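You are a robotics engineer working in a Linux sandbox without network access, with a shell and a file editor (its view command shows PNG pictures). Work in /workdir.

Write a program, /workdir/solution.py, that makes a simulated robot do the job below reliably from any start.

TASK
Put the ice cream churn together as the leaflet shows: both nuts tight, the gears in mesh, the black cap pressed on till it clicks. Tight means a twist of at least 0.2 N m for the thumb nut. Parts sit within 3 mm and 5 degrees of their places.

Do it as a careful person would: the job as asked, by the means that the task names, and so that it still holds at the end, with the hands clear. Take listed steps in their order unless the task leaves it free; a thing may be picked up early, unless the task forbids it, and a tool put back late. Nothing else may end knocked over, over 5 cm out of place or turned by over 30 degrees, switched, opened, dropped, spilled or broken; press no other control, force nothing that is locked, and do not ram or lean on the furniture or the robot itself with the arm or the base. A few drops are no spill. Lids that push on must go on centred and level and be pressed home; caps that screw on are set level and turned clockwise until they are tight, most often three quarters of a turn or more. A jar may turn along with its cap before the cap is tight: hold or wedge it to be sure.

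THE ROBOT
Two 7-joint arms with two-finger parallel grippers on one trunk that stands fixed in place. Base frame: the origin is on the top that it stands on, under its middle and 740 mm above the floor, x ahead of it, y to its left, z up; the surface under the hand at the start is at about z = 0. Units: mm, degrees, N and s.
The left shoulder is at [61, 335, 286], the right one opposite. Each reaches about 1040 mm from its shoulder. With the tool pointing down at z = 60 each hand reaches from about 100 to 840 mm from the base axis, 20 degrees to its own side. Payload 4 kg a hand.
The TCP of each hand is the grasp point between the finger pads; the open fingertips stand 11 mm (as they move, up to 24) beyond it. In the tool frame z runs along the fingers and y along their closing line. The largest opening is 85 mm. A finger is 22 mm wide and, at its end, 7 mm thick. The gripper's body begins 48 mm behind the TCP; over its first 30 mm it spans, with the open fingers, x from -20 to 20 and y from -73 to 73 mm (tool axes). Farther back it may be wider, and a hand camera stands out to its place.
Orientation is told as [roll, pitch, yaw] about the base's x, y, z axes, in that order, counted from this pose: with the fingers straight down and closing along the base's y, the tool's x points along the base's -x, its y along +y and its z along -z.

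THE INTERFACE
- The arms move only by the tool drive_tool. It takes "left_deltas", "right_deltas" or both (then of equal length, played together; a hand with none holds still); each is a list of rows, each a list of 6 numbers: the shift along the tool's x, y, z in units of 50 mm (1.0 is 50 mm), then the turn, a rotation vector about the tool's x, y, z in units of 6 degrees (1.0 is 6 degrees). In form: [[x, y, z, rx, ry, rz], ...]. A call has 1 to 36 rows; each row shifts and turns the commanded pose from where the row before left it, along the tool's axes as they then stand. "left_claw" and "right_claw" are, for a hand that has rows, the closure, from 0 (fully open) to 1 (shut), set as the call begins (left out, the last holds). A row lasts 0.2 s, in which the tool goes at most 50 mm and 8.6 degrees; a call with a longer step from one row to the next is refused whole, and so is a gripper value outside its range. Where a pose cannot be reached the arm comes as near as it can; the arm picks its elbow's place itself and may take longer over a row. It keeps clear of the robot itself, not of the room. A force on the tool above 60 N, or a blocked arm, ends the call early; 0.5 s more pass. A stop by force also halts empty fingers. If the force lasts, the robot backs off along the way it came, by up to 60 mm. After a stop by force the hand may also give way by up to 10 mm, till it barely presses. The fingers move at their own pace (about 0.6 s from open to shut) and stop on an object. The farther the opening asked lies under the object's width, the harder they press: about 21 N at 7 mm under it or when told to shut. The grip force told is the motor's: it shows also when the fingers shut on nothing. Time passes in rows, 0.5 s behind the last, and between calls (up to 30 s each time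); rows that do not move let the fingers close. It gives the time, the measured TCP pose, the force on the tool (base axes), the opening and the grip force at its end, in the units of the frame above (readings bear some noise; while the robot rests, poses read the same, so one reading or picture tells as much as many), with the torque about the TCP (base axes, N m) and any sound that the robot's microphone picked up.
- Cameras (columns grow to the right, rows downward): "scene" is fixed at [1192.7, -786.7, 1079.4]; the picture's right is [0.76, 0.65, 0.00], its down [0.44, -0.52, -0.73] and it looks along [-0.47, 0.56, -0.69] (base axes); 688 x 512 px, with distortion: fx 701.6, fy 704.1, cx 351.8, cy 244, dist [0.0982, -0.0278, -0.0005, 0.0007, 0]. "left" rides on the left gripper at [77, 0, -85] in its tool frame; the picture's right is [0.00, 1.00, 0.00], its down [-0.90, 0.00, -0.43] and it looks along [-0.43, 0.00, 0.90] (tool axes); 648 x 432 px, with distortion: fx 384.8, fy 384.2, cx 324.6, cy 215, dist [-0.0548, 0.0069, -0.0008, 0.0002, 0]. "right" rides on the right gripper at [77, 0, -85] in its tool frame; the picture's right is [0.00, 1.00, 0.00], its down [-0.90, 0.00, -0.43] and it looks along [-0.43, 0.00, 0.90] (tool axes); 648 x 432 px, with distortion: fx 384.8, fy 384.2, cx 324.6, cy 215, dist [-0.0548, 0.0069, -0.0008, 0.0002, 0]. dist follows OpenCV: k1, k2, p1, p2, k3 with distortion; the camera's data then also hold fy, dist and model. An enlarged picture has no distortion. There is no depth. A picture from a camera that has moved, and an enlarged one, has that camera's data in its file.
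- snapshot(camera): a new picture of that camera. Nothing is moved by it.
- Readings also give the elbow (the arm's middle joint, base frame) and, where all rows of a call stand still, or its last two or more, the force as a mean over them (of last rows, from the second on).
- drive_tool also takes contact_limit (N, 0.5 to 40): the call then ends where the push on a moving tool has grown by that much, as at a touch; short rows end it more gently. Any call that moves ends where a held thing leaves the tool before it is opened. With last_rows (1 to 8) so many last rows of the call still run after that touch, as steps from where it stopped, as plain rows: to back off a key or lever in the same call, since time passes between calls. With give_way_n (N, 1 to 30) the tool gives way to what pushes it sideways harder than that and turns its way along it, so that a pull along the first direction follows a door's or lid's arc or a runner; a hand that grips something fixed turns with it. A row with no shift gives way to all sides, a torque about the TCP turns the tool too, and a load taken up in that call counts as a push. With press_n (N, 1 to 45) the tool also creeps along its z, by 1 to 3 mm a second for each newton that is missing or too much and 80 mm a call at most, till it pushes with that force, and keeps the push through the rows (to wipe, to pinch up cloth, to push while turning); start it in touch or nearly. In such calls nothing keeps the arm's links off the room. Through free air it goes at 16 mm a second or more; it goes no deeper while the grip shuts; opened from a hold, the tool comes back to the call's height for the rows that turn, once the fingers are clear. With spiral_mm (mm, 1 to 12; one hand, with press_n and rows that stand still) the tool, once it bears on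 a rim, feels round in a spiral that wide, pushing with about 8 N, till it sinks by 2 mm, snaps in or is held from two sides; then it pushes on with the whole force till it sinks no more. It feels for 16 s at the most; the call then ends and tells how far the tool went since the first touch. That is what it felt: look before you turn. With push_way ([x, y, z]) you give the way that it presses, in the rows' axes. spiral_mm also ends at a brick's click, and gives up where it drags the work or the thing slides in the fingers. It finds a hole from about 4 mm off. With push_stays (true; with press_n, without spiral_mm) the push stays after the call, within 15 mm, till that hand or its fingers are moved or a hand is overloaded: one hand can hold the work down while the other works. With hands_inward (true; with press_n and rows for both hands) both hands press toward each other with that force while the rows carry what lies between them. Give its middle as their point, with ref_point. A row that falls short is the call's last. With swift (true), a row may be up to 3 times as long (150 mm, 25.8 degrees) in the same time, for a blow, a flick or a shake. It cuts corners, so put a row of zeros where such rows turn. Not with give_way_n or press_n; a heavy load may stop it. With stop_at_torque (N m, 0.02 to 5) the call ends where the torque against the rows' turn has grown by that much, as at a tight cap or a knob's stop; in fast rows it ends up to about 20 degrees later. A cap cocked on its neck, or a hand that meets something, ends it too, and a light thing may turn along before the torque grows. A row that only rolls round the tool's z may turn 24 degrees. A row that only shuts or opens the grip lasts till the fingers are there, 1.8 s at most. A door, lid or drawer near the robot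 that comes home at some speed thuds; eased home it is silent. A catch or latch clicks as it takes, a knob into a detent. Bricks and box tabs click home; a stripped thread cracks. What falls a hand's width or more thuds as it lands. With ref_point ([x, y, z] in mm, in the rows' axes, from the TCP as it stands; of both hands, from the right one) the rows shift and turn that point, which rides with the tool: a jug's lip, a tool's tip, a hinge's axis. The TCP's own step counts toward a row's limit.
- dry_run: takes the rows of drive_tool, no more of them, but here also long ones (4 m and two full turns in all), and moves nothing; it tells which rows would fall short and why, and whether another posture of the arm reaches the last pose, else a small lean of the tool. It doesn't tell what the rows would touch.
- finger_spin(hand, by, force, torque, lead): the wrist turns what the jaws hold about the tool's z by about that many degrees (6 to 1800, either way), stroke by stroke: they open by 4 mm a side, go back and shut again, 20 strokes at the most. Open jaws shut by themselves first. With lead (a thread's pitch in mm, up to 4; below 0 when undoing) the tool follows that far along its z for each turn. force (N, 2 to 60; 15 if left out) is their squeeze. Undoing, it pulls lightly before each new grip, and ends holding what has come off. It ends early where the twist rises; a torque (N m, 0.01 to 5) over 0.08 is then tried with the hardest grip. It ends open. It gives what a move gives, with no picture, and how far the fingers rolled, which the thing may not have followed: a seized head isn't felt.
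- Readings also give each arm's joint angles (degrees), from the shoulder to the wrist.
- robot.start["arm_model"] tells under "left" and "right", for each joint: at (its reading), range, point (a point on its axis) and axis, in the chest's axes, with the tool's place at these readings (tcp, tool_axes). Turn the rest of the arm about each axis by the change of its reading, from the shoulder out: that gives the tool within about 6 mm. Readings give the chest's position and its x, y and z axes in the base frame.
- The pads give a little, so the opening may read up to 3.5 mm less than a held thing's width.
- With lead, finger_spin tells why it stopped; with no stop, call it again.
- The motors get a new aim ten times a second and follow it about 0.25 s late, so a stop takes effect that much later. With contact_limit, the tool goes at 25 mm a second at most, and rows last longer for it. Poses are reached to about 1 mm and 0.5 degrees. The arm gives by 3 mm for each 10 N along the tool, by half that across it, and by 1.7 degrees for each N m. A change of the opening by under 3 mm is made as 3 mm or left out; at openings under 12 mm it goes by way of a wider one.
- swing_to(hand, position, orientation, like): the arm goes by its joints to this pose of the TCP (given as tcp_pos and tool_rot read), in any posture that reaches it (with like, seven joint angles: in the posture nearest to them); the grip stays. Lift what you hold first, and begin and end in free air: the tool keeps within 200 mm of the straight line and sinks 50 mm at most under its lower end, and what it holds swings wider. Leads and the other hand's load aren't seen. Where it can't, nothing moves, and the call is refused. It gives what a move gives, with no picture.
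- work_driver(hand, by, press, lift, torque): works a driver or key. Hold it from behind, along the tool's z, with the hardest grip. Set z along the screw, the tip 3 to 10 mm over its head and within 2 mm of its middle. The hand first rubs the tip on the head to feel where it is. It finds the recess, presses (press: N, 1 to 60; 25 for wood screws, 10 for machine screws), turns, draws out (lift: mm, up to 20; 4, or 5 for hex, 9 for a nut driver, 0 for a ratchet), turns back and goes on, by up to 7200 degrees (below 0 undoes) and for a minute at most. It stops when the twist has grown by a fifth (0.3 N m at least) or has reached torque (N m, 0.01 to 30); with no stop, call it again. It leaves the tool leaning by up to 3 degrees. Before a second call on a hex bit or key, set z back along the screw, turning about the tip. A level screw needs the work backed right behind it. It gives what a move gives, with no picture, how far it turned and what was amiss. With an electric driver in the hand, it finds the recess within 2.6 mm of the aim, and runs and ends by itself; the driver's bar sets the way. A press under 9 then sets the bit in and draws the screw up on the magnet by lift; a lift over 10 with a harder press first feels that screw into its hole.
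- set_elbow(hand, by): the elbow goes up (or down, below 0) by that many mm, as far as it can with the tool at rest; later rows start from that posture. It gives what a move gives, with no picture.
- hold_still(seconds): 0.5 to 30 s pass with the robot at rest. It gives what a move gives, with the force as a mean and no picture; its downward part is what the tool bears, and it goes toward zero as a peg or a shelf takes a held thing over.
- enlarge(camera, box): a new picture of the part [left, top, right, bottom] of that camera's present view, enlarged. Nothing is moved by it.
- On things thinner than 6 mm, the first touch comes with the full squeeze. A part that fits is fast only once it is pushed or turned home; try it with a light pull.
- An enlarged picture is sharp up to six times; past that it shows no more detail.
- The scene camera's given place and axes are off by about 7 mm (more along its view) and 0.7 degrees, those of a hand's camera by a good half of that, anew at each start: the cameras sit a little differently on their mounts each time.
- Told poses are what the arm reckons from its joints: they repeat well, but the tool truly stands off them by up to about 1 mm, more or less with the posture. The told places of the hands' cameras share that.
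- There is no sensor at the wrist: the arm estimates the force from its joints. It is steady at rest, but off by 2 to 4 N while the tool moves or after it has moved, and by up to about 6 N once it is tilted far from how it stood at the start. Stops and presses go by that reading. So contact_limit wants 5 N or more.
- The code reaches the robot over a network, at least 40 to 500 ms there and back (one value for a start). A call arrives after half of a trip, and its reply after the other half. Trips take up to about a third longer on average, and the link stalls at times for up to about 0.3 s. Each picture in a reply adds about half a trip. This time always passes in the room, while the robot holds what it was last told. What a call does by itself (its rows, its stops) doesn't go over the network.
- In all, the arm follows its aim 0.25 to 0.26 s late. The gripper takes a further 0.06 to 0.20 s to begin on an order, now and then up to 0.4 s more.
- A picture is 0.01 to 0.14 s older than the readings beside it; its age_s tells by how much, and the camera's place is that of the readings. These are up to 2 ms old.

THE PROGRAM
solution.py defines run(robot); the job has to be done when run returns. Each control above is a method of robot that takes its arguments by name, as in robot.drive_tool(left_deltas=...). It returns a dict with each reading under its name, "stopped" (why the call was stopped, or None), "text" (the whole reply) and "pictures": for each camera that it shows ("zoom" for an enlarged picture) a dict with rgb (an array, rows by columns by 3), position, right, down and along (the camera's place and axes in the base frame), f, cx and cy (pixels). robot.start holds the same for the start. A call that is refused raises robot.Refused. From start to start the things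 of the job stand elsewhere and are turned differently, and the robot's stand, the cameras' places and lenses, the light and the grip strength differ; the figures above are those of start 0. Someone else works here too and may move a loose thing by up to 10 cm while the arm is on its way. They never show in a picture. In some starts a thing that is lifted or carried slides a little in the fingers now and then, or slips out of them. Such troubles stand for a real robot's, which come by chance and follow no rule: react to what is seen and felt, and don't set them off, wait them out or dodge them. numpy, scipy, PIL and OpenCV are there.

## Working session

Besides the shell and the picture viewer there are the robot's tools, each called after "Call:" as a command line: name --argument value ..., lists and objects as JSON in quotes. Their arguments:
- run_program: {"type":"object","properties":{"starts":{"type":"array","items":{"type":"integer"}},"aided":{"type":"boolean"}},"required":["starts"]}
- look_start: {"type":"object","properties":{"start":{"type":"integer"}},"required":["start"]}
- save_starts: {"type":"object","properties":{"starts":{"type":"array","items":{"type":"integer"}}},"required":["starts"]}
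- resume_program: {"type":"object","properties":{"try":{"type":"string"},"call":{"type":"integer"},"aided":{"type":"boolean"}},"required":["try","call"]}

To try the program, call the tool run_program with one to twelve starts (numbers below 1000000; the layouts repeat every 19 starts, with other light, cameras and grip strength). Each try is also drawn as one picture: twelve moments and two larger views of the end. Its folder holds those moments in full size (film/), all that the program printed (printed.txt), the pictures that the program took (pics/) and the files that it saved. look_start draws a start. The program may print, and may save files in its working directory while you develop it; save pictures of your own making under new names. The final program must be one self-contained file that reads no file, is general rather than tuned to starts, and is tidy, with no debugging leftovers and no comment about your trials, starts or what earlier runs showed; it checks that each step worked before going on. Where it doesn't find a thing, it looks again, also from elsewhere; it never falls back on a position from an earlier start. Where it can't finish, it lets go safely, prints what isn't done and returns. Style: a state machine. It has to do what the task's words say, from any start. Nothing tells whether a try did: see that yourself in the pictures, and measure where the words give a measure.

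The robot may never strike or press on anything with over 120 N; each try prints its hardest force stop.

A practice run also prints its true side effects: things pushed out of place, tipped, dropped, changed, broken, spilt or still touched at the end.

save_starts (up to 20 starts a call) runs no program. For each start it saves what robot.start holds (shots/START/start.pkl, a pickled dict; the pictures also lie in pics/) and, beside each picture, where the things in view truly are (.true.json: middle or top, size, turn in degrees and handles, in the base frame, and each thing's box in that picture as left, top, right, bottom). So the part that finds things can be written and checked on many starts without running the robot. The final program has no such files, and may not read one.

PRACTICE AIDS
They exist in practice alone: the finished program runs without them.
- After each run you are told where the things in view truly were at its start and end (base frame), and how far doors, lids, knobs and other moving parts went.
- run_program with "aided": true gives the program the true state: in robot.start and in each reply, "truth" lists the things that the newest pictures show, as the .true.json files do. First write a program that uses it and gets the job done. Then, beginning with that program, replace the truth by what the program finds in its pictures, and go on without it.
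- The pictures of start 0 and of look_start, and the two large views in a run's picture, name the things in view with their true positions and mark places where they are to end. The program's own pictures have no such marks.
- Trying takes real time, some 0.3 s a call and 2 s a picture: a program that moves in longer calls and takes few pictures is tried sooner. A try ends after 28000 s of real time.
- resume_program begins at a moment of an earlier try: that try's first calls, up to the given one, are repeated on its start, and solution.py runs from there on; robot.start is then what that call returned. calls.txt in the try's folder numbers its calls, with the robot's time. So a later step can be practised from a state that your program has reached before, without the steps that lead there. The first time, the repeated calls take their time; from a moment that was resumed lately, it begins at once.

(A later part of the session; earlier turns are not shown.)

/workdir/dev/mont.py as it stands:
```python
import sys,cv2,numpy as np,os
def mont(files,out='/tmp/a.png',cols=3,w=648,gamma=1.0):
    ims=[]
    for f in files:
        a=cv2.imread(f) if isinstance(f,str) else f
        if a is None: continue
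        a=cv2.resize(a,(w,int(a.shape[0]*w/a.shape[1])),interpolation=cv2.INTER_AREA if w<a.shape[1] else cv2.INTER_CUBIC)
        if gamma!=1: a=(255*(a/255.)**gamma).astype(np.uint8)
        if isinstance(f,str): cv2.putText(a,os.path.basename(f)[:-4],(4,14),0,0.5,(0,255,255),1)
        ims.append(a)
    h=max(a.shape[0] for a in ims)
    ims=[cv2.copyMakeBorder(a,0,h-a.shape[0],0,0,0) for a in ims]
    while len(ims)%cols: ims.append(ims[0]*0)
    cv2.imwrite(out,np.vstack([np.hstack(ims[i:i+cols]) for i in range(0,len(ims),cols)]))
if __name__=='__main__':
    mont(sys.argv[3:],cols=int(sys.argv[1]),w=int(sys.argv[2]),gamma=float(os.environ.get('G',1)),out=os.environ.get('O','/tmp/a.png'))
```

View /tmp/a.png

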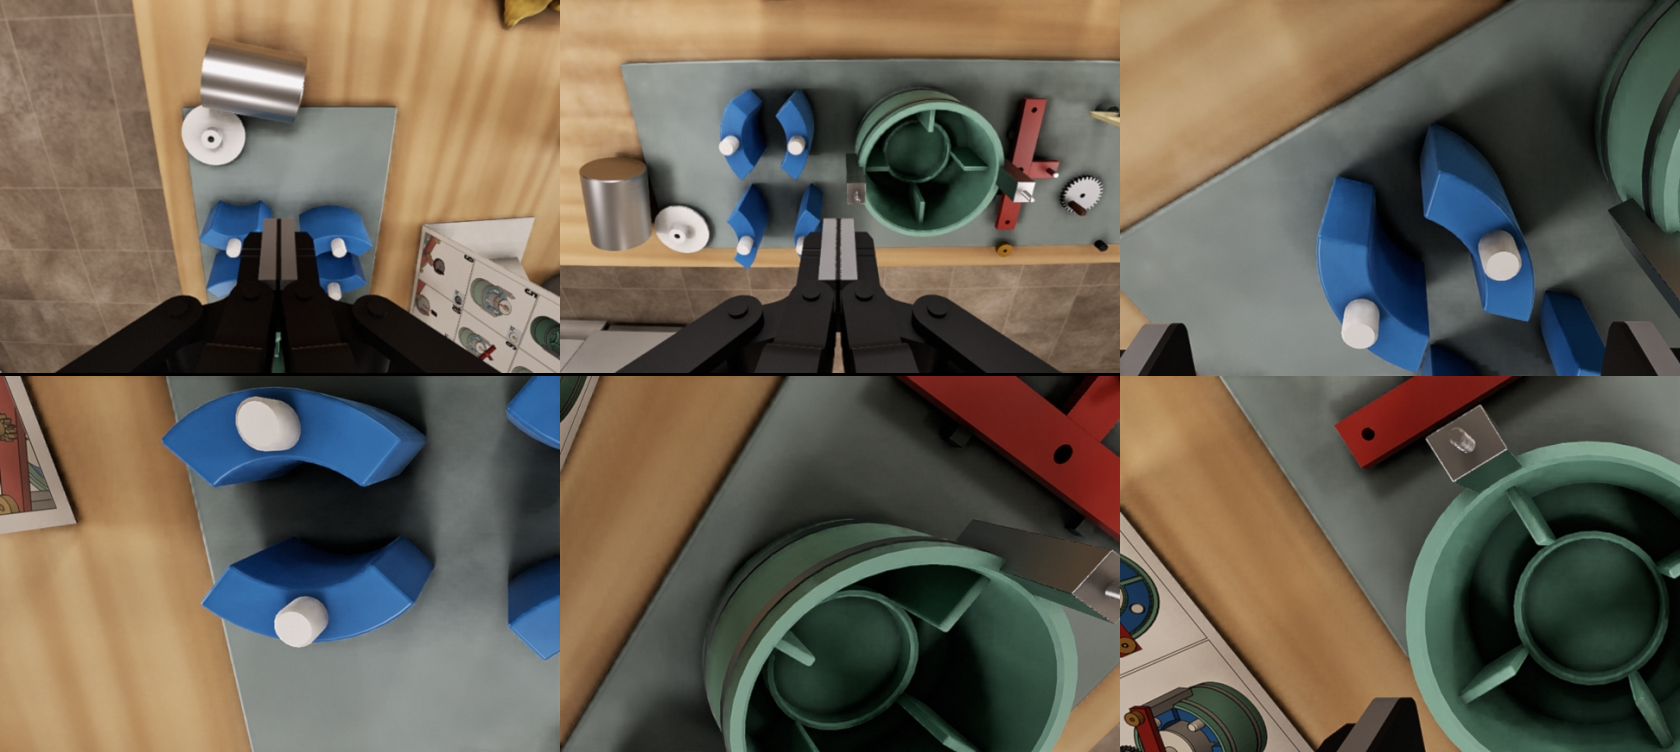

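```bash
cd /workdir/dev; for s in 101 105 111 110; do echo == $s; n=$(grep -m1 "DROP paddle" ../runs/013_start$s/log.txt | sed 's/\[\([0-9]*\).*/\1/'); python3 lv.py 013:$s $n $((n+26)) r | grep -v "pail" | cut -c1-190 | head -24; done; cd ../runs; python3 /workdir/dev/mont.py 3 560 $(for s in 101 105 111; do ls 013_start$s/ov_*track_paddle* | sed -n '2p;3p;4p'; done)
```

```text
== 101
229 487s DROP paddle rise 2 tilt 10
232 491s TROUBLE carry forced drop
233 493s TRUTH [(churn paddle [437.0 262.0 30.0] 97.0 101)]
233 493s STATE survey paddle
238 507s RECOG paddle [394.88 259.53 81.11] match 0.22 len 385 merit -439 (431.9 260.1 4.2 yaw -0.3 tilt 1.2)
238 507s RECOG paddle [403.33 233.33 76.] match 0.25 len 431 merit -360 (431.6 258.4 1.0 yaw 14.8 tilt 2.2)
238 507s RECOG paddle [456.67 220. 76.] match 0.23 len 370 merit -394 (423.7 255.3 1.8 yaw 14.2 tilt 0.5)
238 507s RECOG 076_238_recog_paddle [394.88 259.53 81.11] match 0.56 len 1503 merit 801 (473.8 268.4 21.6 yaw -83.4 tilt 77.5)
242 521s RECOG 077_242_recog_paddle [394.84 253.53 39.39] match 0.58 len 1517 merit 871 (473.8 267.8 23.3 yaw -83.5 tilt 78.7)
242 521s TRUTH [(churn paddle [437.0 262.0 30.0] 97.0 101)]
242 521s STATE approach plan left paddle final from (473.8 267.8 23.3 yaw -83.5 tilt 78.7) lean 49 grip [8.87 15.36 143.24] goal (449.9 -4.3 25.7 yaw 30.0 tilt 0.0)
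246 529s TRACK 078 paddle match 0.58 len 636 (474.0 269.6 23.3 yaw -83.4 tilt 78.8) d=[0.22 1.84 -0.03] r=[-0.01 -0.05 0.05]
247 533s {n13 contact_limit: 6.0} [340.7 233.0 62.2] [-48.1 8.9 168.0] [0.7 -0.2 -0.7] 29.5 
249 535s TROUBLE grasp the fingers didnt close on the paddle as they should
250 537s TRUTH [(churn paddle [437.0 262.0 30.0] 97.0 101)]
250 537s STATE survey paddle
255 548s RECOG paddle [394.88 259.53 81.11] match 0.28 len 543 merit -313 (420.6 259.3 -1.6 yaw 88.4 tilt 4.3)
255 548s RECOG 081_255_recog_paddle [403.33 233.33 76.] match 0.34 len 473 merit -72 (410.6 255.7 1.5 yaw 14.2 tilt 2.5)
255 548s RECOG paddle [456.67 233.33 76.] match 0.26 len 519 merit -364 (420.4 259.1 -1.0 yaw 88.1 tilt 2.5)
255 548s RECOG 082_255_recog_paddle [394.88 259.53 81.11] match 0.58 len 1455 merit 812 (473.7 268.5 22.1 yaw -83.4 tilt 77.6)
== 105
221 510s DROP paddle rise 19 tilt 6
224 514s TROUBLE carry forced drop
225 517s TRUTH [(churn paddle [518.0 298.0 22.0] 94.0 85)]
225 517s STATE survey paddle
230 527s RECOG paddle [444.28 310.74 81.1] match 0.19 len 348 merit -526 (463.0 295.1 1.5 yaw 0.7 tilt 4.3)
230 527s RECOG paddle [523.33 273.33 76.] match 0.23 len 393 merit -381 (517.0 259.6 2.2 yaw 0.2 tilt 0.6)
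230 527s RECOG paddle [496.67 306.67 76.] match 0.18 len 331 merit -558 (496.2 289.8 10.4 yaw 15.2 tilt 1.3)
230 527s RECOG 073_230_recog_paddle [444.28 310.74 81.1] match 0.59 len 1639 merit 955 (555.4 301.9 25.1 yaw -86.1 tilt 94.1)
234 542s RECOG 074_234_recog_paddle [473.46 296.72 19.27] match 0.56 len 1589 merit 837 (556.0 301.9 25.4 yaw -85.8 tilt 95.0)
234 542s TRUTH [(churn paddle [518.0 298.0 22.0] 94.0 85)]
234 542s STATE approach plan right paddle REST from (556.0 301.9 25.4 yaw -85.8 tilt 95.0) lean 35 grip [-0. 24.18 144.07] goal (509.6 -174.2 11.0 yaw 180.0 tilt 0.0)
239 560s TRACK 075 paddle match 0.61 len 802 (555.8 300.6 24.4 yaw -85.7 tilt 94.9) d=[-0.18 -1.29 -1.03] r=[0.13 0.17 0.16]
240 564s {n13 contact_limit: 6.0} [411.2 289.7 37.8] [-5.6 34.8 -178.8] [-0.2 -1.7 3.2] 30.0 
242 567s TROUBLE grasp the fingers didnt close on the paddle as they should
243 569s TRUTH [(churn paddle [518.0 298.0 22.0] 94.0 85)]
243 569s STATE survey paddle
== 111
249 595s DROP paddle rise 73 tilt 8
251 599s {n1 claw 0.76} [445.0 260.7 290.0] [-6.4 3.8 179.9] [0.7 0.5 0.2] 20.8 {heard: thud}
252 600s TROUBLE carry forced drop
253 601s TRUTH [(churn paddle [407.0 247.0 23.0] 126.0 103)]
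253 601s STATE survey paddle
258 612s RECOG paddle [444.92 261.86 81.02] match 0.24 len 303 merit -271 (439.2 240.5 1.3 yaw 43.4 tilt 9.0)
258 612s RECOG 082_258_recog_paddle [336.67 -220. 76.] match 0.43 len 62 merit 13 (377.9 -255.9 21.2 yaw 90.6 tilt 4.3)
258 612s RECOG paddle [643.33 -340. 76.] match 0.10 len 15 merit -65 (608.6 -373.6 -0.1 yaw 90.3 tilt 0.6)
258 612s RECOG 083_258_recog_paddle [444.92 261.86 81.02] match 0.53 len 1409 merit 656 (378.0 225.8 13.3 yaw 126.3 tilt 75.8)
262 626s RECOG 084_262_recog_paddle [439.86 276.21 33.46] match 0.62 len 1621 merit 1016 (378.3 225.7 13.9 yaw 126.2 tilt 76.5)
262 626s TRUTH [(churn paddle [407.0 247.0 23.0] 126.0 103)]
262 626s STATE approach plan left paddle final from (378.3 225.7 13.9 yaw 126.2 tilt 76.5) lean 24 grip [-8.87 15.36 143.24] goal (499.4 -4.7 26.1 yaw 90.0 tilt 0.0)
266 638s TRACK 085 paddle match 0.56 len 438 (377.1 225.1 14.3 yaw 126.1 tilt 76.6) d=[-1.15 -0.66 0.36] r=[-0.02 0.15 -0.11]
267 642s {n13 contact_limit: 6.0} [485.2 305.1 63.0] [-18.4 -15.3 -131.7] [2.0 1.6 4.1] 29.4 
269 645s TROUBLE grasp the fingers didnt close on the paddle as they should
270 647s TRUTH [(churn paddle [407.0 247.0 23.0] 126.0 103)]
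270 647s STATE survey paddle
275 659s RECOG paddle [444.92 261.86 81.02] match 0.16 len 326 merit -683 (425.6 259.1 1.0 yaw 119.6 tilt 2.3)
275 659s RECOG 089_275_recog_paddle [336.67 -220. 76.] match 0.72 len 188 merit 144 (379.8 -256.7 21.4 yaw 91.1 tilt 5.6)
275 659s RECOG paddle [643.33 -333.33 76.] match 0.00 len 0 merit -5 (608.8 -368.1 11.0 yaw 104.8 tilt 0.2)
275 659s RECOG 090_275_recog_paddle [444.92 261.86 81.02] match 0.53 len 1423 merit 670 (378.2 225.6 14.0 yaw 126.4 tilt 75.8)
== 110
222 499s DROP paddle rise 31 tilt 9
225 503s TROUBLE carry forced drop
226 504s TRUTH [(churn paddle [657.0 293.0 22.0] 52.0 104)]
226 504s STATE survey paddle
232 515s RECOG 075_232_recog_paddle [675.79 258.7 81.08] match 0.36 len 442 merit -39 (645.9 261.9 0.2 yaw 144.7 tilt 3.1)
232 515s RECOG 076_232_recog_paddle [636.67 273.33 76.] match 0.36 len 471 merit -23 (625.7 297.3 11.3 yaw 45.8 tilt 1.0)
232 515s RECOG 077_232_recog_paddle [676.67 246.67 76.] match 0.38 len 464 merit 2 (647.1 260.9 0.8 yaw 144.5 tilt 3.8)
232 515s RECOG 078_232_recog_paddle [675.79 258.7 81.08] match 0.71 len 1935 merit 1450 (721.0 247.1 43.4 yaw -127.8 tilt 103.9)
236 532s RECOG 079_236_recog_paddle [656.28 293.95 23.68] match 0.73 len 2029 merit 1572 (721.7 246.9 41.9 yaw -128.1 tilt 103.9)
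236 532s TRUTH [(churn paddle [657.0 293.0 22.0] 52.0 104)]
236 532s STATE approach plan left paddle REST from (721.7 246.9 41.9 yaw -128.1 tilt 103.9) lean 9 grip [-0. 21.66 149.2] goal (357.5 -253.0 53.6 yaw 171.9 tilt 103.9)
240 542s TRACK 080 paddle match 0.65 len 365 (721.4 247.8 42.4 yaw -127.9 tilt 104.2) d=[-0.31 0.93 0.46] r=[-0.47 -0.01 0.3]
241 546s {n12 contact_limit: 6.0} [601.6 339.5 27.3] [8.6 -0.9 141.6] [1.0 0.3 0.5] 27.7 
244 549s HELD 081 paddle match 0.64 len 312 tool axes d=[1.29 -0.2 5.3] r=[0.63 -1.73 -0.26] hold [151.01 -0.2 -12.39]
246 557s HELD 082 paddle match 0.71 len 351 tool axes d=[1.83 0.31 7.48] r=[0.1 -2.03 0.26] hold [152.84 0.11 -4.91]
247 561s {n11 contact_limit: 6.0} [376.8 -101.3 39.1] [9.2 2.9 82.3] [1.2 1.0 -1.1] 5.6 
```

View /tmp/a.png

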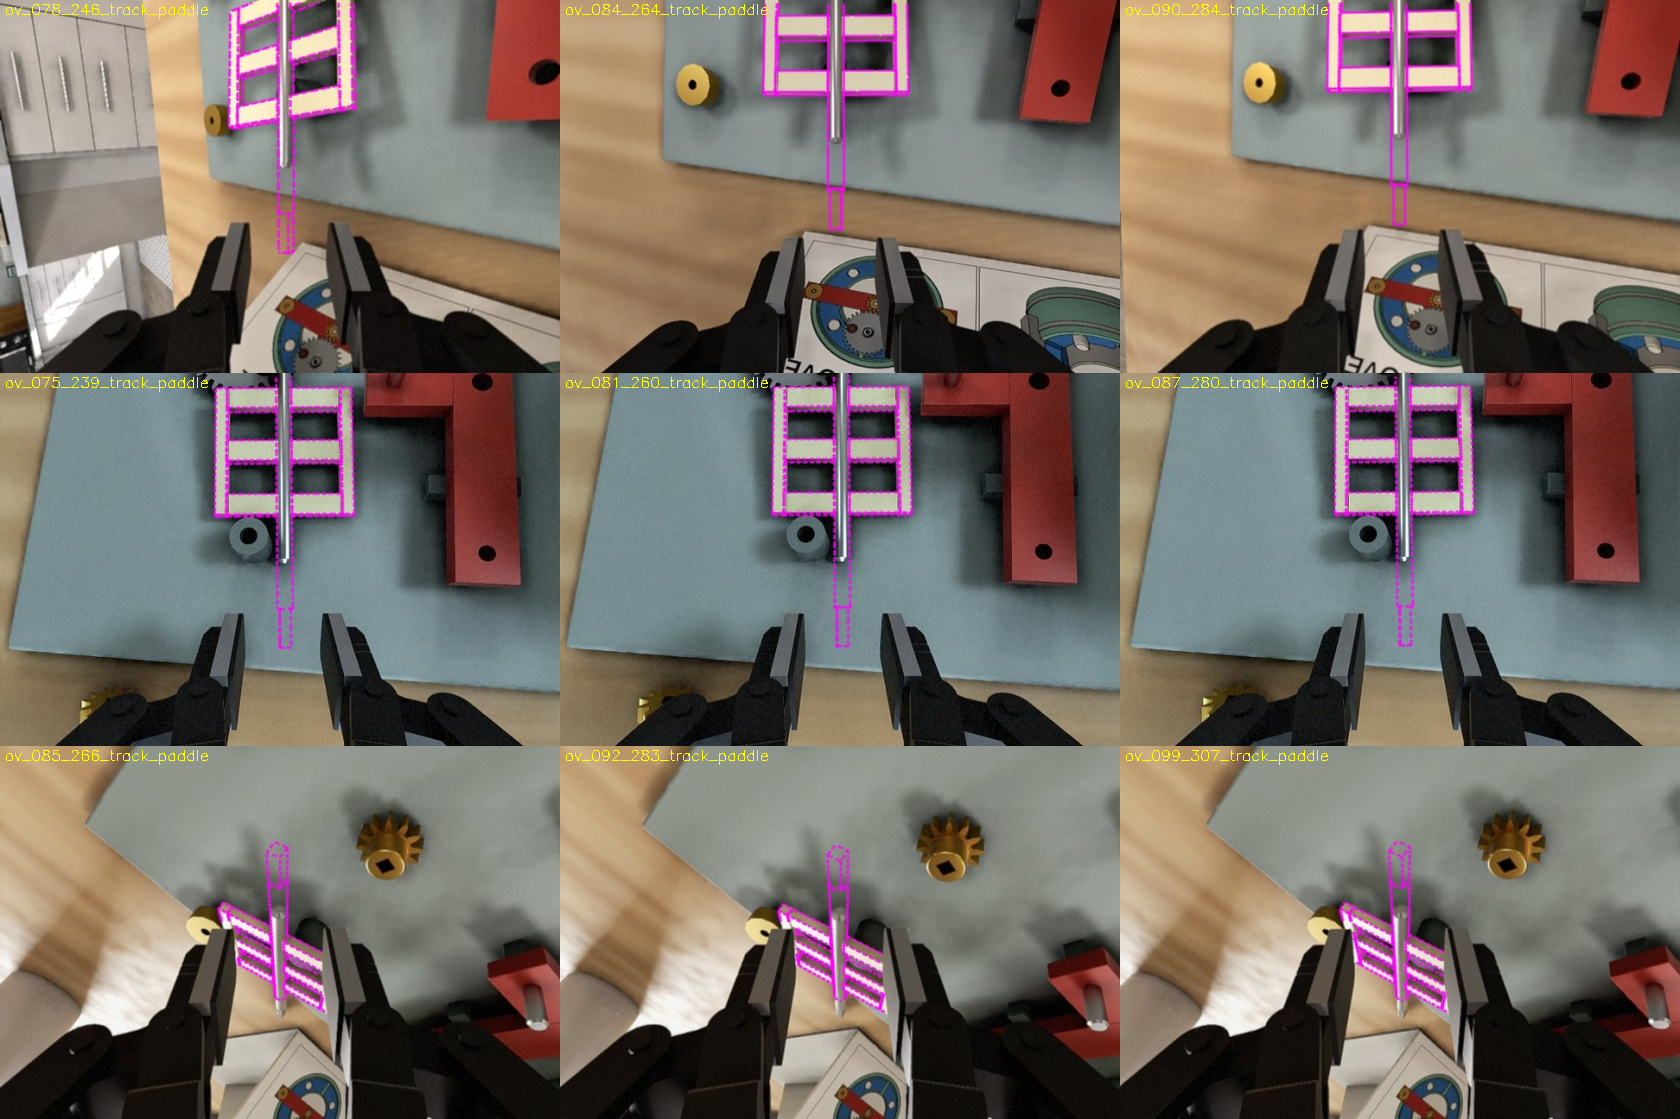

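```bash
cd /workdir/dev; echo == 110; python3 lv.py 013:110 247 275 r | grep -v "pail" | cut -c1-190 | head -24; echo == 102; python3 lv.py 013:102 60 200 j | grep -n -A14 "DROP block" | grep -v pail | cut -c1-300 | tail -16;  python3 lv.py 013:102 130 200 aj | grep -B5 -A3 -m2 "cant reach" | cut -c1-420
```

```text
== 110
247 561s {n11 contact_limit: 6.0} [376.8 -101.3 39.1] [9.2 2.9 82.3] [1.2 1.0 -1.1] 5.6 
254 576s RECOG 083_254_recog_paddle [365.89 -173.52 31.87] match 0.36 len 927 merit -76 (366.1 -251.5 46.7 yaw 175.7 tilt 110.6)
254 576s TRUTH [(churn paddle [364.0 -177.0 15.0] -6.0 90)]
254 576s STATE survey paddle
260 593s RECOG paddle [675.79 258.7 81.08] match 0.13 len 90 merit -263 (705.5 213.1 0.8 yaw 46.3 tilt 4.3)
260 593s RECOG paddle [110. -206.67 76.] match 0.08 len 46 merit -275 (108.9 -241.2 0.1 yaw 31.9 tilt 1.0)
260 593s RECOG 088_260_recog_paddle [636.67 -146.67 76.] match 0.45 len 260 merit 69 (608.6 -145.6 0.5 yaw 42.6 tilt 2.7)
260 593s RECOG 089_260_recog_paddle [675.79 258.7 81.08] match 0.42 len 10 merit 2 (708.5 311.0 3.5 yaw -74.2 tilt 51.3)
260 593s RECOG paddle [110. -206.67 76.] match 0.25 len 162 merit -133 (102.8 -221.6 2.2 yaw 54.2 tilt 31.5)
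260 593s RECOG paddle [636.67 -146.67 76.] match 0.20 len 272 merit -396 (587.2 -212.8 2.8 yaw 134.8 tilt 30.9)
262 607s RECOG paddle [675.79 258.7 81.08] match 0.22 len 139 merit -149 (707.3 218.0 0.1 yaw 15.5 tilt 2.2)
262 607s RECOG paddle [110. -206.67 76.] match 0.08 len 46 merit -275 (108.9 -241.2 0.1 yaw 31.9 tilt 1.0)
262 607s RECOG paddle [636.67 -146.67 76.] match 0.45 len 260 merit 69 (608.6 -145.6 0.5 yaw 42.6 tilt 2.7)
262 607s RECOG paddle [675.79 258.7 81.08] match 0.22 len 129 merit -145 (709.5 205.9 2.7 yaw -118.8 tilt 31.7)
262 607s RECOG paddle [110. -206.67 76.] match 0.25 len 162 merit -133 (102.8 -221.6 2.2 yaw 54.2 tilt 31.5)
262 607s RECOG paddle [636.67 -146.67 76.] match 0.20 len 272 merit -396 (587.2 -212.8 2.8 yaw 134.8 tilt 30.9)
265 622s RECOG paddle [675.79 258.7 81.08] match 0.20 len 164 merit -236 (714.7 219.9 0.0 yaw 15.4 tilt 3.0)
265 622s RECOG paddle [263.33 -313.33 76.] match 0.16 len 386 merit -829 (285.1 -293.3 -1.9 yaw 135.1 tilt 2.4)
265 622s RECOG paddle [156.67 -60. 76.] match 0.12 len 105 merit -373 (129.2 -40.3 21.5 yaw 142.4 tilt 0.4)
265 622s RECOG paddle [675.79 258.7 81.08] match 0.15 len 192 merit -485 (771.2 166.5 11.9 yaw -133.4 tilt 88.0)
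265 622s RECOG paddle [263.33 -313.33 76.] match 0.08 len 120 merit -699 (378.5 -376.3 2.7 yaw -105.7 tilt 89.8)
265 622s RECOG paddle [156.67 -60. 76.] match 0.13 len 272 merit -836 (206.8 -128.3 13.6 yaw -135.5 tilt 30.4)
267 634s RECOG paddle [675.79 258.7 81.08] match 0.10 len 196 merit -810 (712.6 219.4 -0.6 yaw 15.4 tilt 2.2)
267 634s RECOG paddle [263.33 -313.33 76.] match 0.16 len 386 merit -829 (285.1 -293.3 -1.9 yaw 135.1 tilt 2.4)
== 102
16-97 275s STATE approach plan right block final from (500.3 -57.3 12.8 yaw -95.1 tilt 0.5) lean 1 grip [-4. 0. 113.92] goal (507.7 51.3 20.9 yaw -135.0 tilt 0.0)
17-101 285s TRACK 026 block match 0.52 len 291 (501.6 -56.7 13.0 yaw -94.6 tilt 0.5) d=[1.25 0.6 0.14] r=[-0.41 0.43 0.57]
18-102 289s {n13 contact_limit: 6.0} [500.8 -50.7 126.4] [0.3 -0.4 -94.3] [-3.4 -0.8 0.9] 39.8 j [56.2 44.1] 
19:104 293s DROP block rise 55 tilt 9
20-106 296s {n1 claw 0.62} [500.5 -51.0 217.4] [8.2 -3.0 -94.6] [-2.1 -2.4 -0.7] 33.1 j [63.3 39.0] {heard: thud}
21-107 298s TROUBLE carry forced drop
22-108 300s TRUTH [(block [685.0 -36.0 64.0] 155.0 0) (block [655.0 -143.0 64.0] 90.0 0) (block [537.0 -55.0 64.0] -99.0 0) (block [366.0 -136.0 19.0] 74.0 90)]
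23-108 300s STATE survey block
25-117 324s TRUTH [(block [685.0 -36.0 64.0] 155.0 0) (block [655.0 -143.0 64.0] 90.0 0) (block [537.0 -55.0 64.0] -99.0 0) (block [366.0 -136.0 19.0] 74.0 90)]
26-117 324s STATE approach plan right block final from (537.1 -60.6 11.5 yaw -99.0 tilt 0.4) lean 0 grip [-4. 0. 113.92] goal (507.7 51.3 20.9 yaw -135.0 tilt 0.0)
27-121 334s TRACK 033 block match 0.49 len 276 (537.0 -60.1 11.6 yaw -98.8 tilt 0.6) d=[-0.16 0.47 0.12] r=[-0.32 0.1 0.25]
28-122 338s {n12 contact_limit: 6.0} [537.5 -54.9 126.0] [-0.6 -0.6 -98.8] [-1.4 -2.0 0.3] 39.8 j [60.7 44.4] 
29-125 342s HELD 034 block match 0.50 len 271 tool axes d=[-0.67 0.52 0.65] r=[-0.42 -0.01 0.02] hold [-4.67 0.52 114.56]
30-132 357s HELD 035 block match 0.50 len 271 tool axes d=[0.46 0.5 0.42] r=[-0.22 0.73 0.66] hold [-4.2 1.01 114.99]
32-134 367s {n28 contact_limit: 6.0} [511.5 55.4 136.1] [-0.6 -0.6 -134.3] [-2.9 -2.2 1.2] 17.9 j [67.1 2.7] 
33-137 371s TRACK 037 block match 0.53 len 129 (507.8 51.0 21.6 yaw -134.3 tilt 0.1) d=[0.55 -0.39 0.93] r=[-0.15 0.03 0.88]
178 478s STATE verify block
179 478s TRACK 051 block match 0.53 len 168 (595.1 137.4 21.3 yaw 44.6 tilt 0.1) d=[0.55 -1.37 0.74] r=[0.09 -0.07 -0.24]
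179 478s STATE choose block
179 478s STATE approach plan left block REST from (418.8 -138.9 23.0 yaw -78.7 tilt 89.7) lean 60 grip [8.96 -8.96 109.7] goal (575.6 -161.2 11.0 yaw 120.0 tilt 0.0)
180 502s {n22 claw 0.7} [314.3 -127.9 269.7] [42.9 -31.9 -27.9] [-1.6 -0.9 0.4] 27.3 j [98.5 100.5] {left hand out of reach approached as far as the arm can: row 17 (row 17: the arm would meet the other arm; short by 27.0 mm and 6.0 degrees)}
180 502s TROUBLE approach the left arm cant reach
180 502s STATE recover block
181 504s {n2} [314.1 -127.7 269.8] [42.9 -31.8 -27.9] [-1.0 -1.5 0.2] 27.3 j [98.5 100.5] 
181 504s STATE choose block
181 504s TRUTH [(block [591.0 133.0 74.0] 45.0 0) (block [511.0 135.0 74.0] 135.0 0) (block [511.0 55.0 74.0] -134.0 0) (block [366.0 -136.0 19.0] 74.0 90)]
181 504s STATE approach plan left block REST from (418.8 -138.9 23.0 yaw -78.7 tilt 89.7) lean 60 grip [8.96 -8.96 109.7] goal (575.6 -161.2 11.0 yaw 120.0 tilt 0.0)
182 528s {n7 claw 0.7} [314.2 -127.6 269.9] [42.9 -31.8 -27.8] [-1.2 -1.7 0.2] 27.3 j [98.5 100.5] {left hand out of reach approached as far as the arm can: row 1 (row 1: the arm would meet the other arm; short by 10.0 mm and 2.0 degrees)}
182 528s TROUBLE approach the left arm cant reach
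182 528s STATE recover block
183 530s {n2} [313.3 -128.2 270.7] [42.9 -31.8 -27.8] [-1.5 -0.3 0.6] 27.3 j [97.6 101.7] 
183 530s STATE choose block
```

```bash
cd /workdir/dev; echo == 106; python3 lv.py 013:106 150 440 | grep -v "pail" | grep -A22 "DROP block" | cut -c1-220 | tail -26; echo == 104; python3 lv.py 013:104 0 999 | grep -B5 -A1 "TROUBLE grasp\|TROUBLE approach\|cant reach" | grep -v pail | cut -c1-330
```

```text
== 106
159 417s DROP block rise 27 tilt 14
162 422s TROUBLE carry forced drop
163 425s TRUTH [(block [608.0 -296.0 30.0] -179.0 90) (block [461.0 -15.0 74.0] 135.0 0) (block [476.0 -191.0 30.0] 9.0 90) (block [540.0 -95.0 74.0] -45.0 0)]
163 425s STATE survey block
172 461s TRUTH [(block [608.0 -296.0 30.0] -179.0 90) (block [461.0 -15.0 74.0] 135.0 0) (block [476.0 -191.0 30.0] 9.0 90) (block [540.0 -95.0 74.0] -45.0 0)]
172 461s STATE approach plan right block REST from (606.8 -243.2 24.9 yaw 175.7 tilt 90.3) lean 30 grip [-18.16 0. 106.87] goal (514.0 -359.7 11.0 yaw -60.0 tilt 0.0)
176 478s TRACK 054 block match 0.57 len 402 (606.6 -244.4 24.9 yaw 168.8 tilt 90.7) d=[-0.26 -1.19 -0.03] r=[0.41 0.49 -0.32]
177 483s {n13 contact_limit: 6.0} [608.4 -352.4 42.4] [-3.5 30.5 -90.6] [0.1 -2.1 1.1] 39.2 
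180 486s HELD 055 block match 0.58 len 370 tool axes d=[-24.92 0.39 30.22] r=[0.86 -21.82 0.81] hold [58.55 0.39 99.38]
182 492s HELD 056 block match 0.33 len 177 tool axes d=[-68.14 -0.07 23.86] r=[-0.54 -41.76 -0.69] hold [-9.58 0.33 123.24]
183 498s {n12 contact_limit: 6.0} [512.6 -358.5 133.3] [-0.3 3.1 -59.8] [1.4 -0.8 0.3] 18.0 
189 507s TRUTH [(block [511.0 -357.0 64.0] -62.0 0) (block [461.0 -15.0 74.0] 135.0 0) (block [476.0 -191.0 30.0] 9.0 90) (block [540.0 -95.0 74.0] -45.0 0)]
189 507s STATE approach plan right block final from (515.0 -361.4 10.9 yaw -61.4 tilt 0.4) lean 0 grip [-4. 0. 113.92] goal (456.3 -97.5 21.3 yaw -135.1 tilt 0.0)
193 514s TRACK 058 block match 0.59 len 329 (514.7 -361.3 10.5 yaw -62.1 tilt 0.3) d=[-0.34 0.16 -0.37] r=[-0.29 0.4 -0.69]
194 519s {n13 contact_limit: 6.0} [512.0 -358.3 125.1] [-0.2 -0.2 -62.3] [0.5 -1.3 1.0] 39.2 
197 522s HELD 059 block match 0.54 len 297 tool axes d=[-0.38 0.12 0.22] r=[0.03 -0.36 -0.41] hold [-4.38 0.12 114.13]
204 538s HELD 060 block match 0.47 len 258 tool axes d=[0.38 0.16 -0.21] r=[-0.11 0.54 0.17] hold [-4. 0.28 113.92]
206 550s {n28 contact_limit: 6.0} [459.3 -96.2 134.5] [0.0 -0.1 -134.8] [0.7 0.1 2.0] 18.0 
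209 554s TRACK 062 block match 0.47 len 117 (457.0 -98.4 22.1 yaw -132.5 tilt 0.1) d=[0.4 -0.56 1.17] r=[-0.04 0.09 2.24]
212 597s {n15 contact_limit: 6.0} [477.3 -197.8 63.5] [14.0 -14.0 43.2] [0.8 -1.2 0.9] 0.0 TOUCH 
213 604s {n31 press_n: 10.0 } [477.1 -304.3 63.4] [14.1 -14.4 43.3] [1.7 2.9 11.0] 0.0 
213 604s TROUBLE drag no hand could take the block as it lay
214 606s STATE survey
== 104
373 1191s finger_spin {hand: right by: 720 force: 15 torque: 0.33 lead: 1.0} [464.9 -30.8 198.7] [0.0 0.2 -170.3] [-1.8 0.3 -1.3] 39.6 the twist at the wrist rose to the torque asked for {fingers rolled: 55.0 strokes: 2}
376 1195s TRACK 152 thumbnut match 0.88 len 121 (464.4 -30.9 170.8 yaw 2.0 tilt 0.1) d=[0.12 -0.6 0.39] r=[-0.07 -0.02 2.09]
376 1195s STATE approach plan left thumb nut REST from (561.6 293.5 12.6 yaw -60.7 tilt 90.0) lean 18 grip [-20.61 -5.52 4.28] goal (332.8 -150.7 23.9 yaw -30.7 tilt 90.0)
381 1211s TRACK 161 thumbnut match 0.68 len 89 (561.5 293.6 12.8 yaw -59.3 tilt 89.9) d=[-0.08 0.17 0.2] r=[-0.17 -0.22 0.35]
382 1216s {n13 contact_limit: 6.0} [567.9 290.9 35.5] [-9.6 15.0 -153.3] [-0.7 -1.5 1.8] 33.6 TOUCH 
382 1216s TROUBLE grasp the fingers met something on the way to the thumb nut
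383 1219s TRUTH [(thumb nut [567.0 297.0 12.0] -60.0 90) (thumb nut [465.0 -31.0 178.0] 32.0 0)]
--
404 1281s {n11 contact_limit: 6.0} [340.3 -147.4 45.5] [10.3 -0.4 29.9] [-1.3 1.3 5.2] 24.3 
412 1302s TRUTH [(thumb nut [337.0 -145.0 23.0] -60.0 90) (thumb nut [465.0 -31.0 178.0] 32.0 0)]
412 1302s STATE approach plan right thumb nut REST from (329.9 -148.6 22.1 yaw -60.5 tilt 90.1) lean 31 grip [-12.3 -12.3 20.05] goal (478.1 -144.3 13.7 yaw 90.0 tilt 0.0)
416 1314s TRACK 171 thumbnut match 0.88 len 119 (329.1 -148.9 22.0 yaw -60.3 tilt 90.0) d=[-0.81 -0.23 -0.07] r=[0.64 0.21 0.03]
417 1317s {n15 contact_limit: 6.0} [377.4 -128.7 85.6] [-8.5 -25.8 -146.1] [-0.7 -0.4 -0.5] 47.1 TOUCH 
417 1317s TROUBLE grasp the fingers met something on the way to the thumb nut
418 1319s TRUTH [(thumb nut [337.0 -145.0 23.0] -60.0 90) (thumb nut [465.0 -31.0 178.0] 32.0 0)]
--
427 1343s TRUTH [(thumb nut [337.0 -145.0 23.0] -60.0 90) (thumb nut [465.0 -31.0 178.0] 32.0 0)]
427 1343s STATE approach plan left thumb nut REST from (330.0 -148.4 23.0 yaw -61.5 tilt 90.2) lean 31 grip [-18.48 -4.95 21.05] goal (336.7 -144.3 12.7 yaw 0.0 tilt 0.0)
432 1365s TRACK 176 thumbnut match 0.88 len 119 (330.5 -148.0 23.4 yaw -59.8 tilt 89.9) d=[0.57 0.48 0.4] r=[0.43 -0.01 0.09]
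433 1368s {n12 contact_limit: 6.0} [370.3 -133.6 78.3] [-8.8 -29.7 -146.6] [2.8 -1.1 1.3] 47.7 TOUCH 
433 1368s TROUBLE grasp the fingers met something on the way to the thumb nut
434 1370s TRUTH [(thumb nut [337.0 -145.0 23.0] -60.0 90) (thumb nut [465.0 -31.0 178.0] 32.0 0)]
--
445 1405s TRUTH [(thumb nut [337.0 -145.0 23.0] -60.0 90) (thumb nut [465.0 -31.0 178.0] 32.0 0)]
445 1405s STATE approach plan right thumb nut REST from (329.7 -148.5 22.6 yaw -60.6 tilt 90.2) lean 31 grip [-12.3 -12.3 20.05] goal (478.1 -144.3 13.7 yaw 90.0 tilt 0.0)
449 1419s TRACK 180 thumbnut match 0.88 len 118 (329.1 -148.9 22.5 yaw -60.2 tilt 90.0) d=[-0.65 -0.35 -0.08] r=[0.77 0.12 0.07]
450 1422s {n14 contact_limit: 6.0} [376.0 -128.4 85.9] [-8.2 -25.3 -146.2] [1.1 0.7 1.3] 47.1 TOUCH 
450 1422s TROUBLE grasp the fingers met something on the way to the thumb nut
451 1425s TRUTH [(thumb nut [337.0 -145.0 23.0] -60.0 90) (thumb nut [464.0 -31.0 178.0] 32.0 0)]
--
460 1449s TRUTH [(thumb nut [337.0 -145.0 23.0] -60.0 90) (thumb nut [464.0 -31.0 178.0] 32.0 0)]
460 1449s STATE approach plan right thumb nut REST from (329.9 -148.5 22.2 yaw -60.6 tilt 90.2) lean 23 grip [-21.34 -5.72 10.] goal (407.4 -179.3 23.9 yaw 179.4 tilt 90.2)
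464 1463s TRACK 185 thumbnut match 0.91 len 122 (329.4 -148.6 22.6 yaw -60.5 tilt 90.1) d=[-0.48 -0.09 0.44] r=[0.23 0.07 -0.02]
465 1468s {n12 contact_limit: 6.0} [335.0 -136.4 43.3] [22.8 -0.2 -150.3] [-1.8 0.4 0.0] 47.1 
467 1471s {n6} [335.5 -136.1 70.6] [22.7 0.0 -150.3] [0.8 0.4 -1.0] 0.0 stopped in row 4 (right hand): the held thing left the tool 
467 1471s TROUBLE grasp the thumb nut slipped out of the fingers
468 1474s TRUTH [(thumb nut [338.0 -148.0 23.0] 98.0 90) (thumb nut [464.0 -31.0 178.0] 32.0 0)]
468 1474s STATE survey thumb nut
476 1496s TRUTH [(thumb nut [338.0 -148.0 23.0] 98.0 90) (thumb nut [464.0 -31.0 178.0] 32.0 0)]
476 1496s STATE approach plan left thumb nut REST from (344.5 -143.1 10.5 yaw -37.4 tilt 78.2) lean 48 grip [17.36 4.65 25.13] goal (336.7 -144.3 13.4 yaw 60.0 tilt 0.0)
481 1522s TRACK 190 thumbnut match 0.19 len 24 (352.6 -147.8 10.6 yaw -36.9 tilt 78.2) d=[8.12 -4.64 0.11] r=[-0.05 -0.05 0.52]
481 1522s TROUBLE approach the thumb nut isnt where it was
482 1525s TRUTH [(thumb nut [338.0 -148.0 23.0] 98.0 90) (thumb nut [464.0 -31.0 178.0] 32.0 0)]
--
629 2071s STATE approach plan left black cap REST from (746.9 195.0 18.3 yaw 48.1 tilt 90.3) lean 45 grip [10.24 -17.74 23.95] goal (336.7 -144.3 13.3 yaw -90.0 tilt 0.0)
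633 2083s TRACK 240 blackcap match 0.85 len 84 (746.8 195.0 19.2 yaw 48.2 tilt 90.1) d=[-0.14 0.02 0.86] r=[0.1 0.08 0.12]
634 2087s {n12 contact_limit: 6.0} [727.3 209.5 39.3] [5.2 -45.0 -45.8] [0.5 -2.4 0.6] 36.9 
637 2091s HELD 241 blackcap match 0.78 len 65 tool axes d=[-0.65 -0.17 -0.26] r=[0.03 -0.16 1.1] hold [-3.1 -0.17 31.17]
638 2099s {n33} [319.9 -155.7 142.4] [1.2 44.9 -148.2] [0.0 -1.7 -0.5] 14.7 {left hand out of reach approached as far as the arm can: row 29 (row 29: the arm would meet the other arm; short by 9.0 mm and 0.0 degrees)}
638 2099s TROUBLE carry the left arm cant reach
640 2100s HELD 242 blackcap match 0.75 len 63 tool axes d=[0.19 0.01 -0.07] r=[-0.04 0.41 -0.02] hold [-2.91 -0.17 31.1]
641 2105s {n6} [319.7 -155.2 127.8] [1.2 44.9 -148.2] [0.0 0.7 1.6] 14.7 {left hand out of reach approached as far as the arm can: row 2 (row 2: the arm would meet the other arm; short by 8.0 mm and 0.0 degrees)}
641 2105s TROUBLE carry the left arm cant reach
643 2106s HELD 243 blackcap match 0.73 len 61 tool axes d=[-0.01 -0. 0.03] r=[-0.03 -0.01 0.02] hold [-2.92 -0.17 31.13]
```

```bash
cd /workdir/dev; for s in 102 103 104 107 108 109; do echo == $s; python3 lv.py 013:$s 0 999 | grep -A9 "DROP \(pad\|lid\|bri\|thu\|sma\|cra\|bla\|can\)" | grep "DROP\|STATE approach" | cut -c1-170; done
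```

```text
== 102
205 717s DROP paddle rise 111 tilt 7
219 757s STATE approach plan left paddle REST from (417.8 371.2 14.3 yaw 66.8 tilt 90.2) lean 2 grip [-0. 22.43 150.] goal (620.4 -96.0 15.6 yaw -83.2 tilt 90.2)
292 960s DROP bridge rise 139 tilt 18
305 998s STATE approach plan left bridge final from (575.2 243.2 21.4 yaw -0.3 tilt 1.5) lean 15 grip [2.71 21. 15.12] goal (550.5 95.2 160.5 yaw 89.7 tilt 0.0)
390 1525s DROP small gear rise 17 tilt 8
403 1556s STATE approach plan left small gear REST from (767.2 353.4 21.1 yaw -15.5 tilt 179.7) lean 15 grip [-4.49 1.2 -12.84] goal (624.1 384.6 27.2 yaw -107.4 tilt 115
481 1760s DROP crank gear rise 26 tilt 15
494 1790s STATE approach plan left crank gear final from (449.4 436.0 10.8 yaw -79.4 tilt 0.1) lean 0 grip [0. 0. 20.68] goal (507.8 94.9 170.5 yaw -127.2 tilt 0.0)
524 1856s DROP black cap rise 72 tilt 5
538 1897s STATE approach plan left black cap final from (702.0 271.4 10.3 yaw 3.2 tilt 0.3) lean 0 grip [0. 0. 27.47] goal (507.7 95.7 180.5 yaw 38.8 tilt 0.0)
== 103
59 166s DROP canister rise 61 tilt 7
295 883s DROP paddle rise 68 tilt 14
308 916s STATE approach plan right paddle REST from (381.3 259.4 5.8 yaw 35.1 tilt 83.5) lean 10 grip [-0. 20.43 155.] goal (555.4 -132.7 15.4 yaw 5.1 tilt 83.5)
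354 1034s DROP lid rise 1 tilt 7
367 1063s STATE approach plan right lid final from (670.8 -341.4 10.0 yaw -0.9 tilt 0.1) lean 0 grip [0. 0. 37.03] goal (551.5 46.1 128.1 yaw 45.0 tilt 0.0)
496 1669s DROP small gear rise 19 tilt 3
509 1698s STATE approach plan left small gear REST from (749.1 205.6 17.7 yaw 104.5 tilt 116.5) lean 14 grip [-4.02 15.01 -4.47] goal (580.0 375.2 27.5 yaw 14.5 tilt 116.
572 1844s DROP crank gear rise 132 tilt 9
585 1873s STATE approach plan left crank gear final from (697.9 324.5 12.5 yaw 142.9 tilt 0.2) lean 0 grip [0. 0. 20.68] goal (507.9 47.4 171.7 yaw 67.1 tilt 0.0)
== 104
256 666s DROP thumb nut rise 110 tilt 9
270 702s STATE approach plan left thumb nut REST from (718.1 394.2 8.8 yaw 36.8 tilt 65.0) lean 50 grip [1.97 -7.36 28.76] goal (336.7 -144.3 11.0 yaw -120.0 tilt 0.0)
296 788s DROP thumb nut rise 87 tilt 7
309 824s STATE approach plan right thumb nut REST from (315.4 -178.3 25.2 yaw -42.4 tilt 179.3) lean 46 grip [-7.05 -7.05 -11.28] goal (483.3 -177.9 26.5 yaw 35.1 tilt 10
573 1937s DROP crank gear rise 87 tilt 14
586 1969s STATE approach plan left crank gear final from (822.5 250.9 11.4 yaw 13.9 tilt 0.3) lean 15 grip [16.13 1.04 41.97] goal (497.3 61.9 171.3 yaw 12.2 tilt 0.0)
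616 2038s DROP black cap rise 74 tilt 8
629 2071s STATE approach plan left black cap REST from (746.9 195.0 18.3 yaw 48.1 tilt 90.3) lean 45 grip [10.24 -17.74 23.95] goal (336.7 -144.3 13.3 yaw -90.0 tilt 0.0)
== 107
59 173s DROP canister rise 9 tilt 14
72 201s STATE approach plan right canister final from (498.4 -359.8 9.8 yaw 4.1 tilt 13.9) lean 14 grip [-39.6 0. 121.41] goal (549.0 45.0 21.0 yaw 60.0 tilt 0.0)
229 564s DROP lid rise 55 tilt 12
242 600s STATE approach plan right lid final from (647.7 -326.8 10.7 yaw 1.6 tilt 0.3) lean 0 grip [0. 0. 37.03] goal (549.6 44.7 128.9 yaw 45.0 tilt 0.0)
388 1250s DROP small gear rise 84 tilt 5
401 1280s STATE approach plan left small gear final from (702.6 395.6 11.7 yaw 15.0 tilt 0.2) lean 0 grip [0. 0. 35.45] goal (550.0 44.3 171.4 yaw -34.8 tilt 0.0)
429 1343s DROP crank gear rise 117 tilt 8
442 1374s STATE approach plan left crank gear final from (576.4 328.1 11.6 yaw -53.1 tilt 0.1) lean 0 grip [0. 0. 20.68] goal (506.6 45.1 171.4 yaw -65.3 tilt 0.0)
472 1434s DROP black cap rise 36 tilt 9
485 1462s STATE approach plan left black cap REST from (451.2 310.1 18.9 yaw 72.9 tilt 90.0) lean 7 grip [19.46 -11.24 7.] goal (627.0 342.6 18.5 yaw 72.9 tilt 90.0)
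== 108
280 726s DROP lid rise 129 tilt 14
294 768s STATE approach plan right lid final from (380.2 -326.0 10.8 yaw 1.0 tilt 0.0) lean 0 grip [0. 0. 37.03] goal (528.1 34.2 129.0 yaw 45.0 tilt 0.0)
467 1581s DROP crank gear rise 24 tilt 10
480 1610s STATE approach plan right crank gear final from (330.2 -145.1 11.1 yaw 120.9 tilt 0.1) lean 0 grip [20. 0. 42.5] goal (497.5 62.9 170.1 yaw 130.5 tilt 0.0)
513 1685s DROP black cap rise 5 tilt 6
527 1720s STATE approach plan left black cap final from (662.1 285.4 10.4 yaw 1.3 tilt 0.3) lean 0 grip [0. 0. 27.47] goal (497.4 63.5 180.1 yaw -15.8 tilt 0.0)
== 109
257 607s DROP paddle rise 87 tilt 7
272 647s STATE approach plan right paddle REST from (228.1 141.6 47.3 yaw 159.4 tilt 101.8) lean 10 grip [0. 23.73 156.92] goal (609.5 -66.0 47.7 yaw 9.4 tilt 101.8)
318 783s DROP lid rise 28 tilt 11
331 810s STATE approach plan right lid final from (782.4 -155.4 12.1 yaw -0.5 tilt 0.2) lean 15 grip [-5.01 1.34 38.35] goal (461.7 32.1 129.4 yaw -15.0 tilt 0.0)
461 1395s DROP small gear rise 41 tilt 8
474 1425s STATE approach plan left small gear final from (305.0 328.6 11.2 yaw 47.3 tilt 0.1) lean 15 grip [0.4 -0.23 36.05] goal (462.6 32.1 171.5 yaw -34.7 tilt 0.0)
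516 1527s DROP crank gear rise 62 tilt 14
529 1554s STATE approach plan left crank gear final from (283.7 223.8 11.4 yaw -135.0 tilt 0.1) lean 15 grip [16.53 2.01 41.97] goal (433.2 2.7 171.5 yaw -171.0 tilt 0.0)
```

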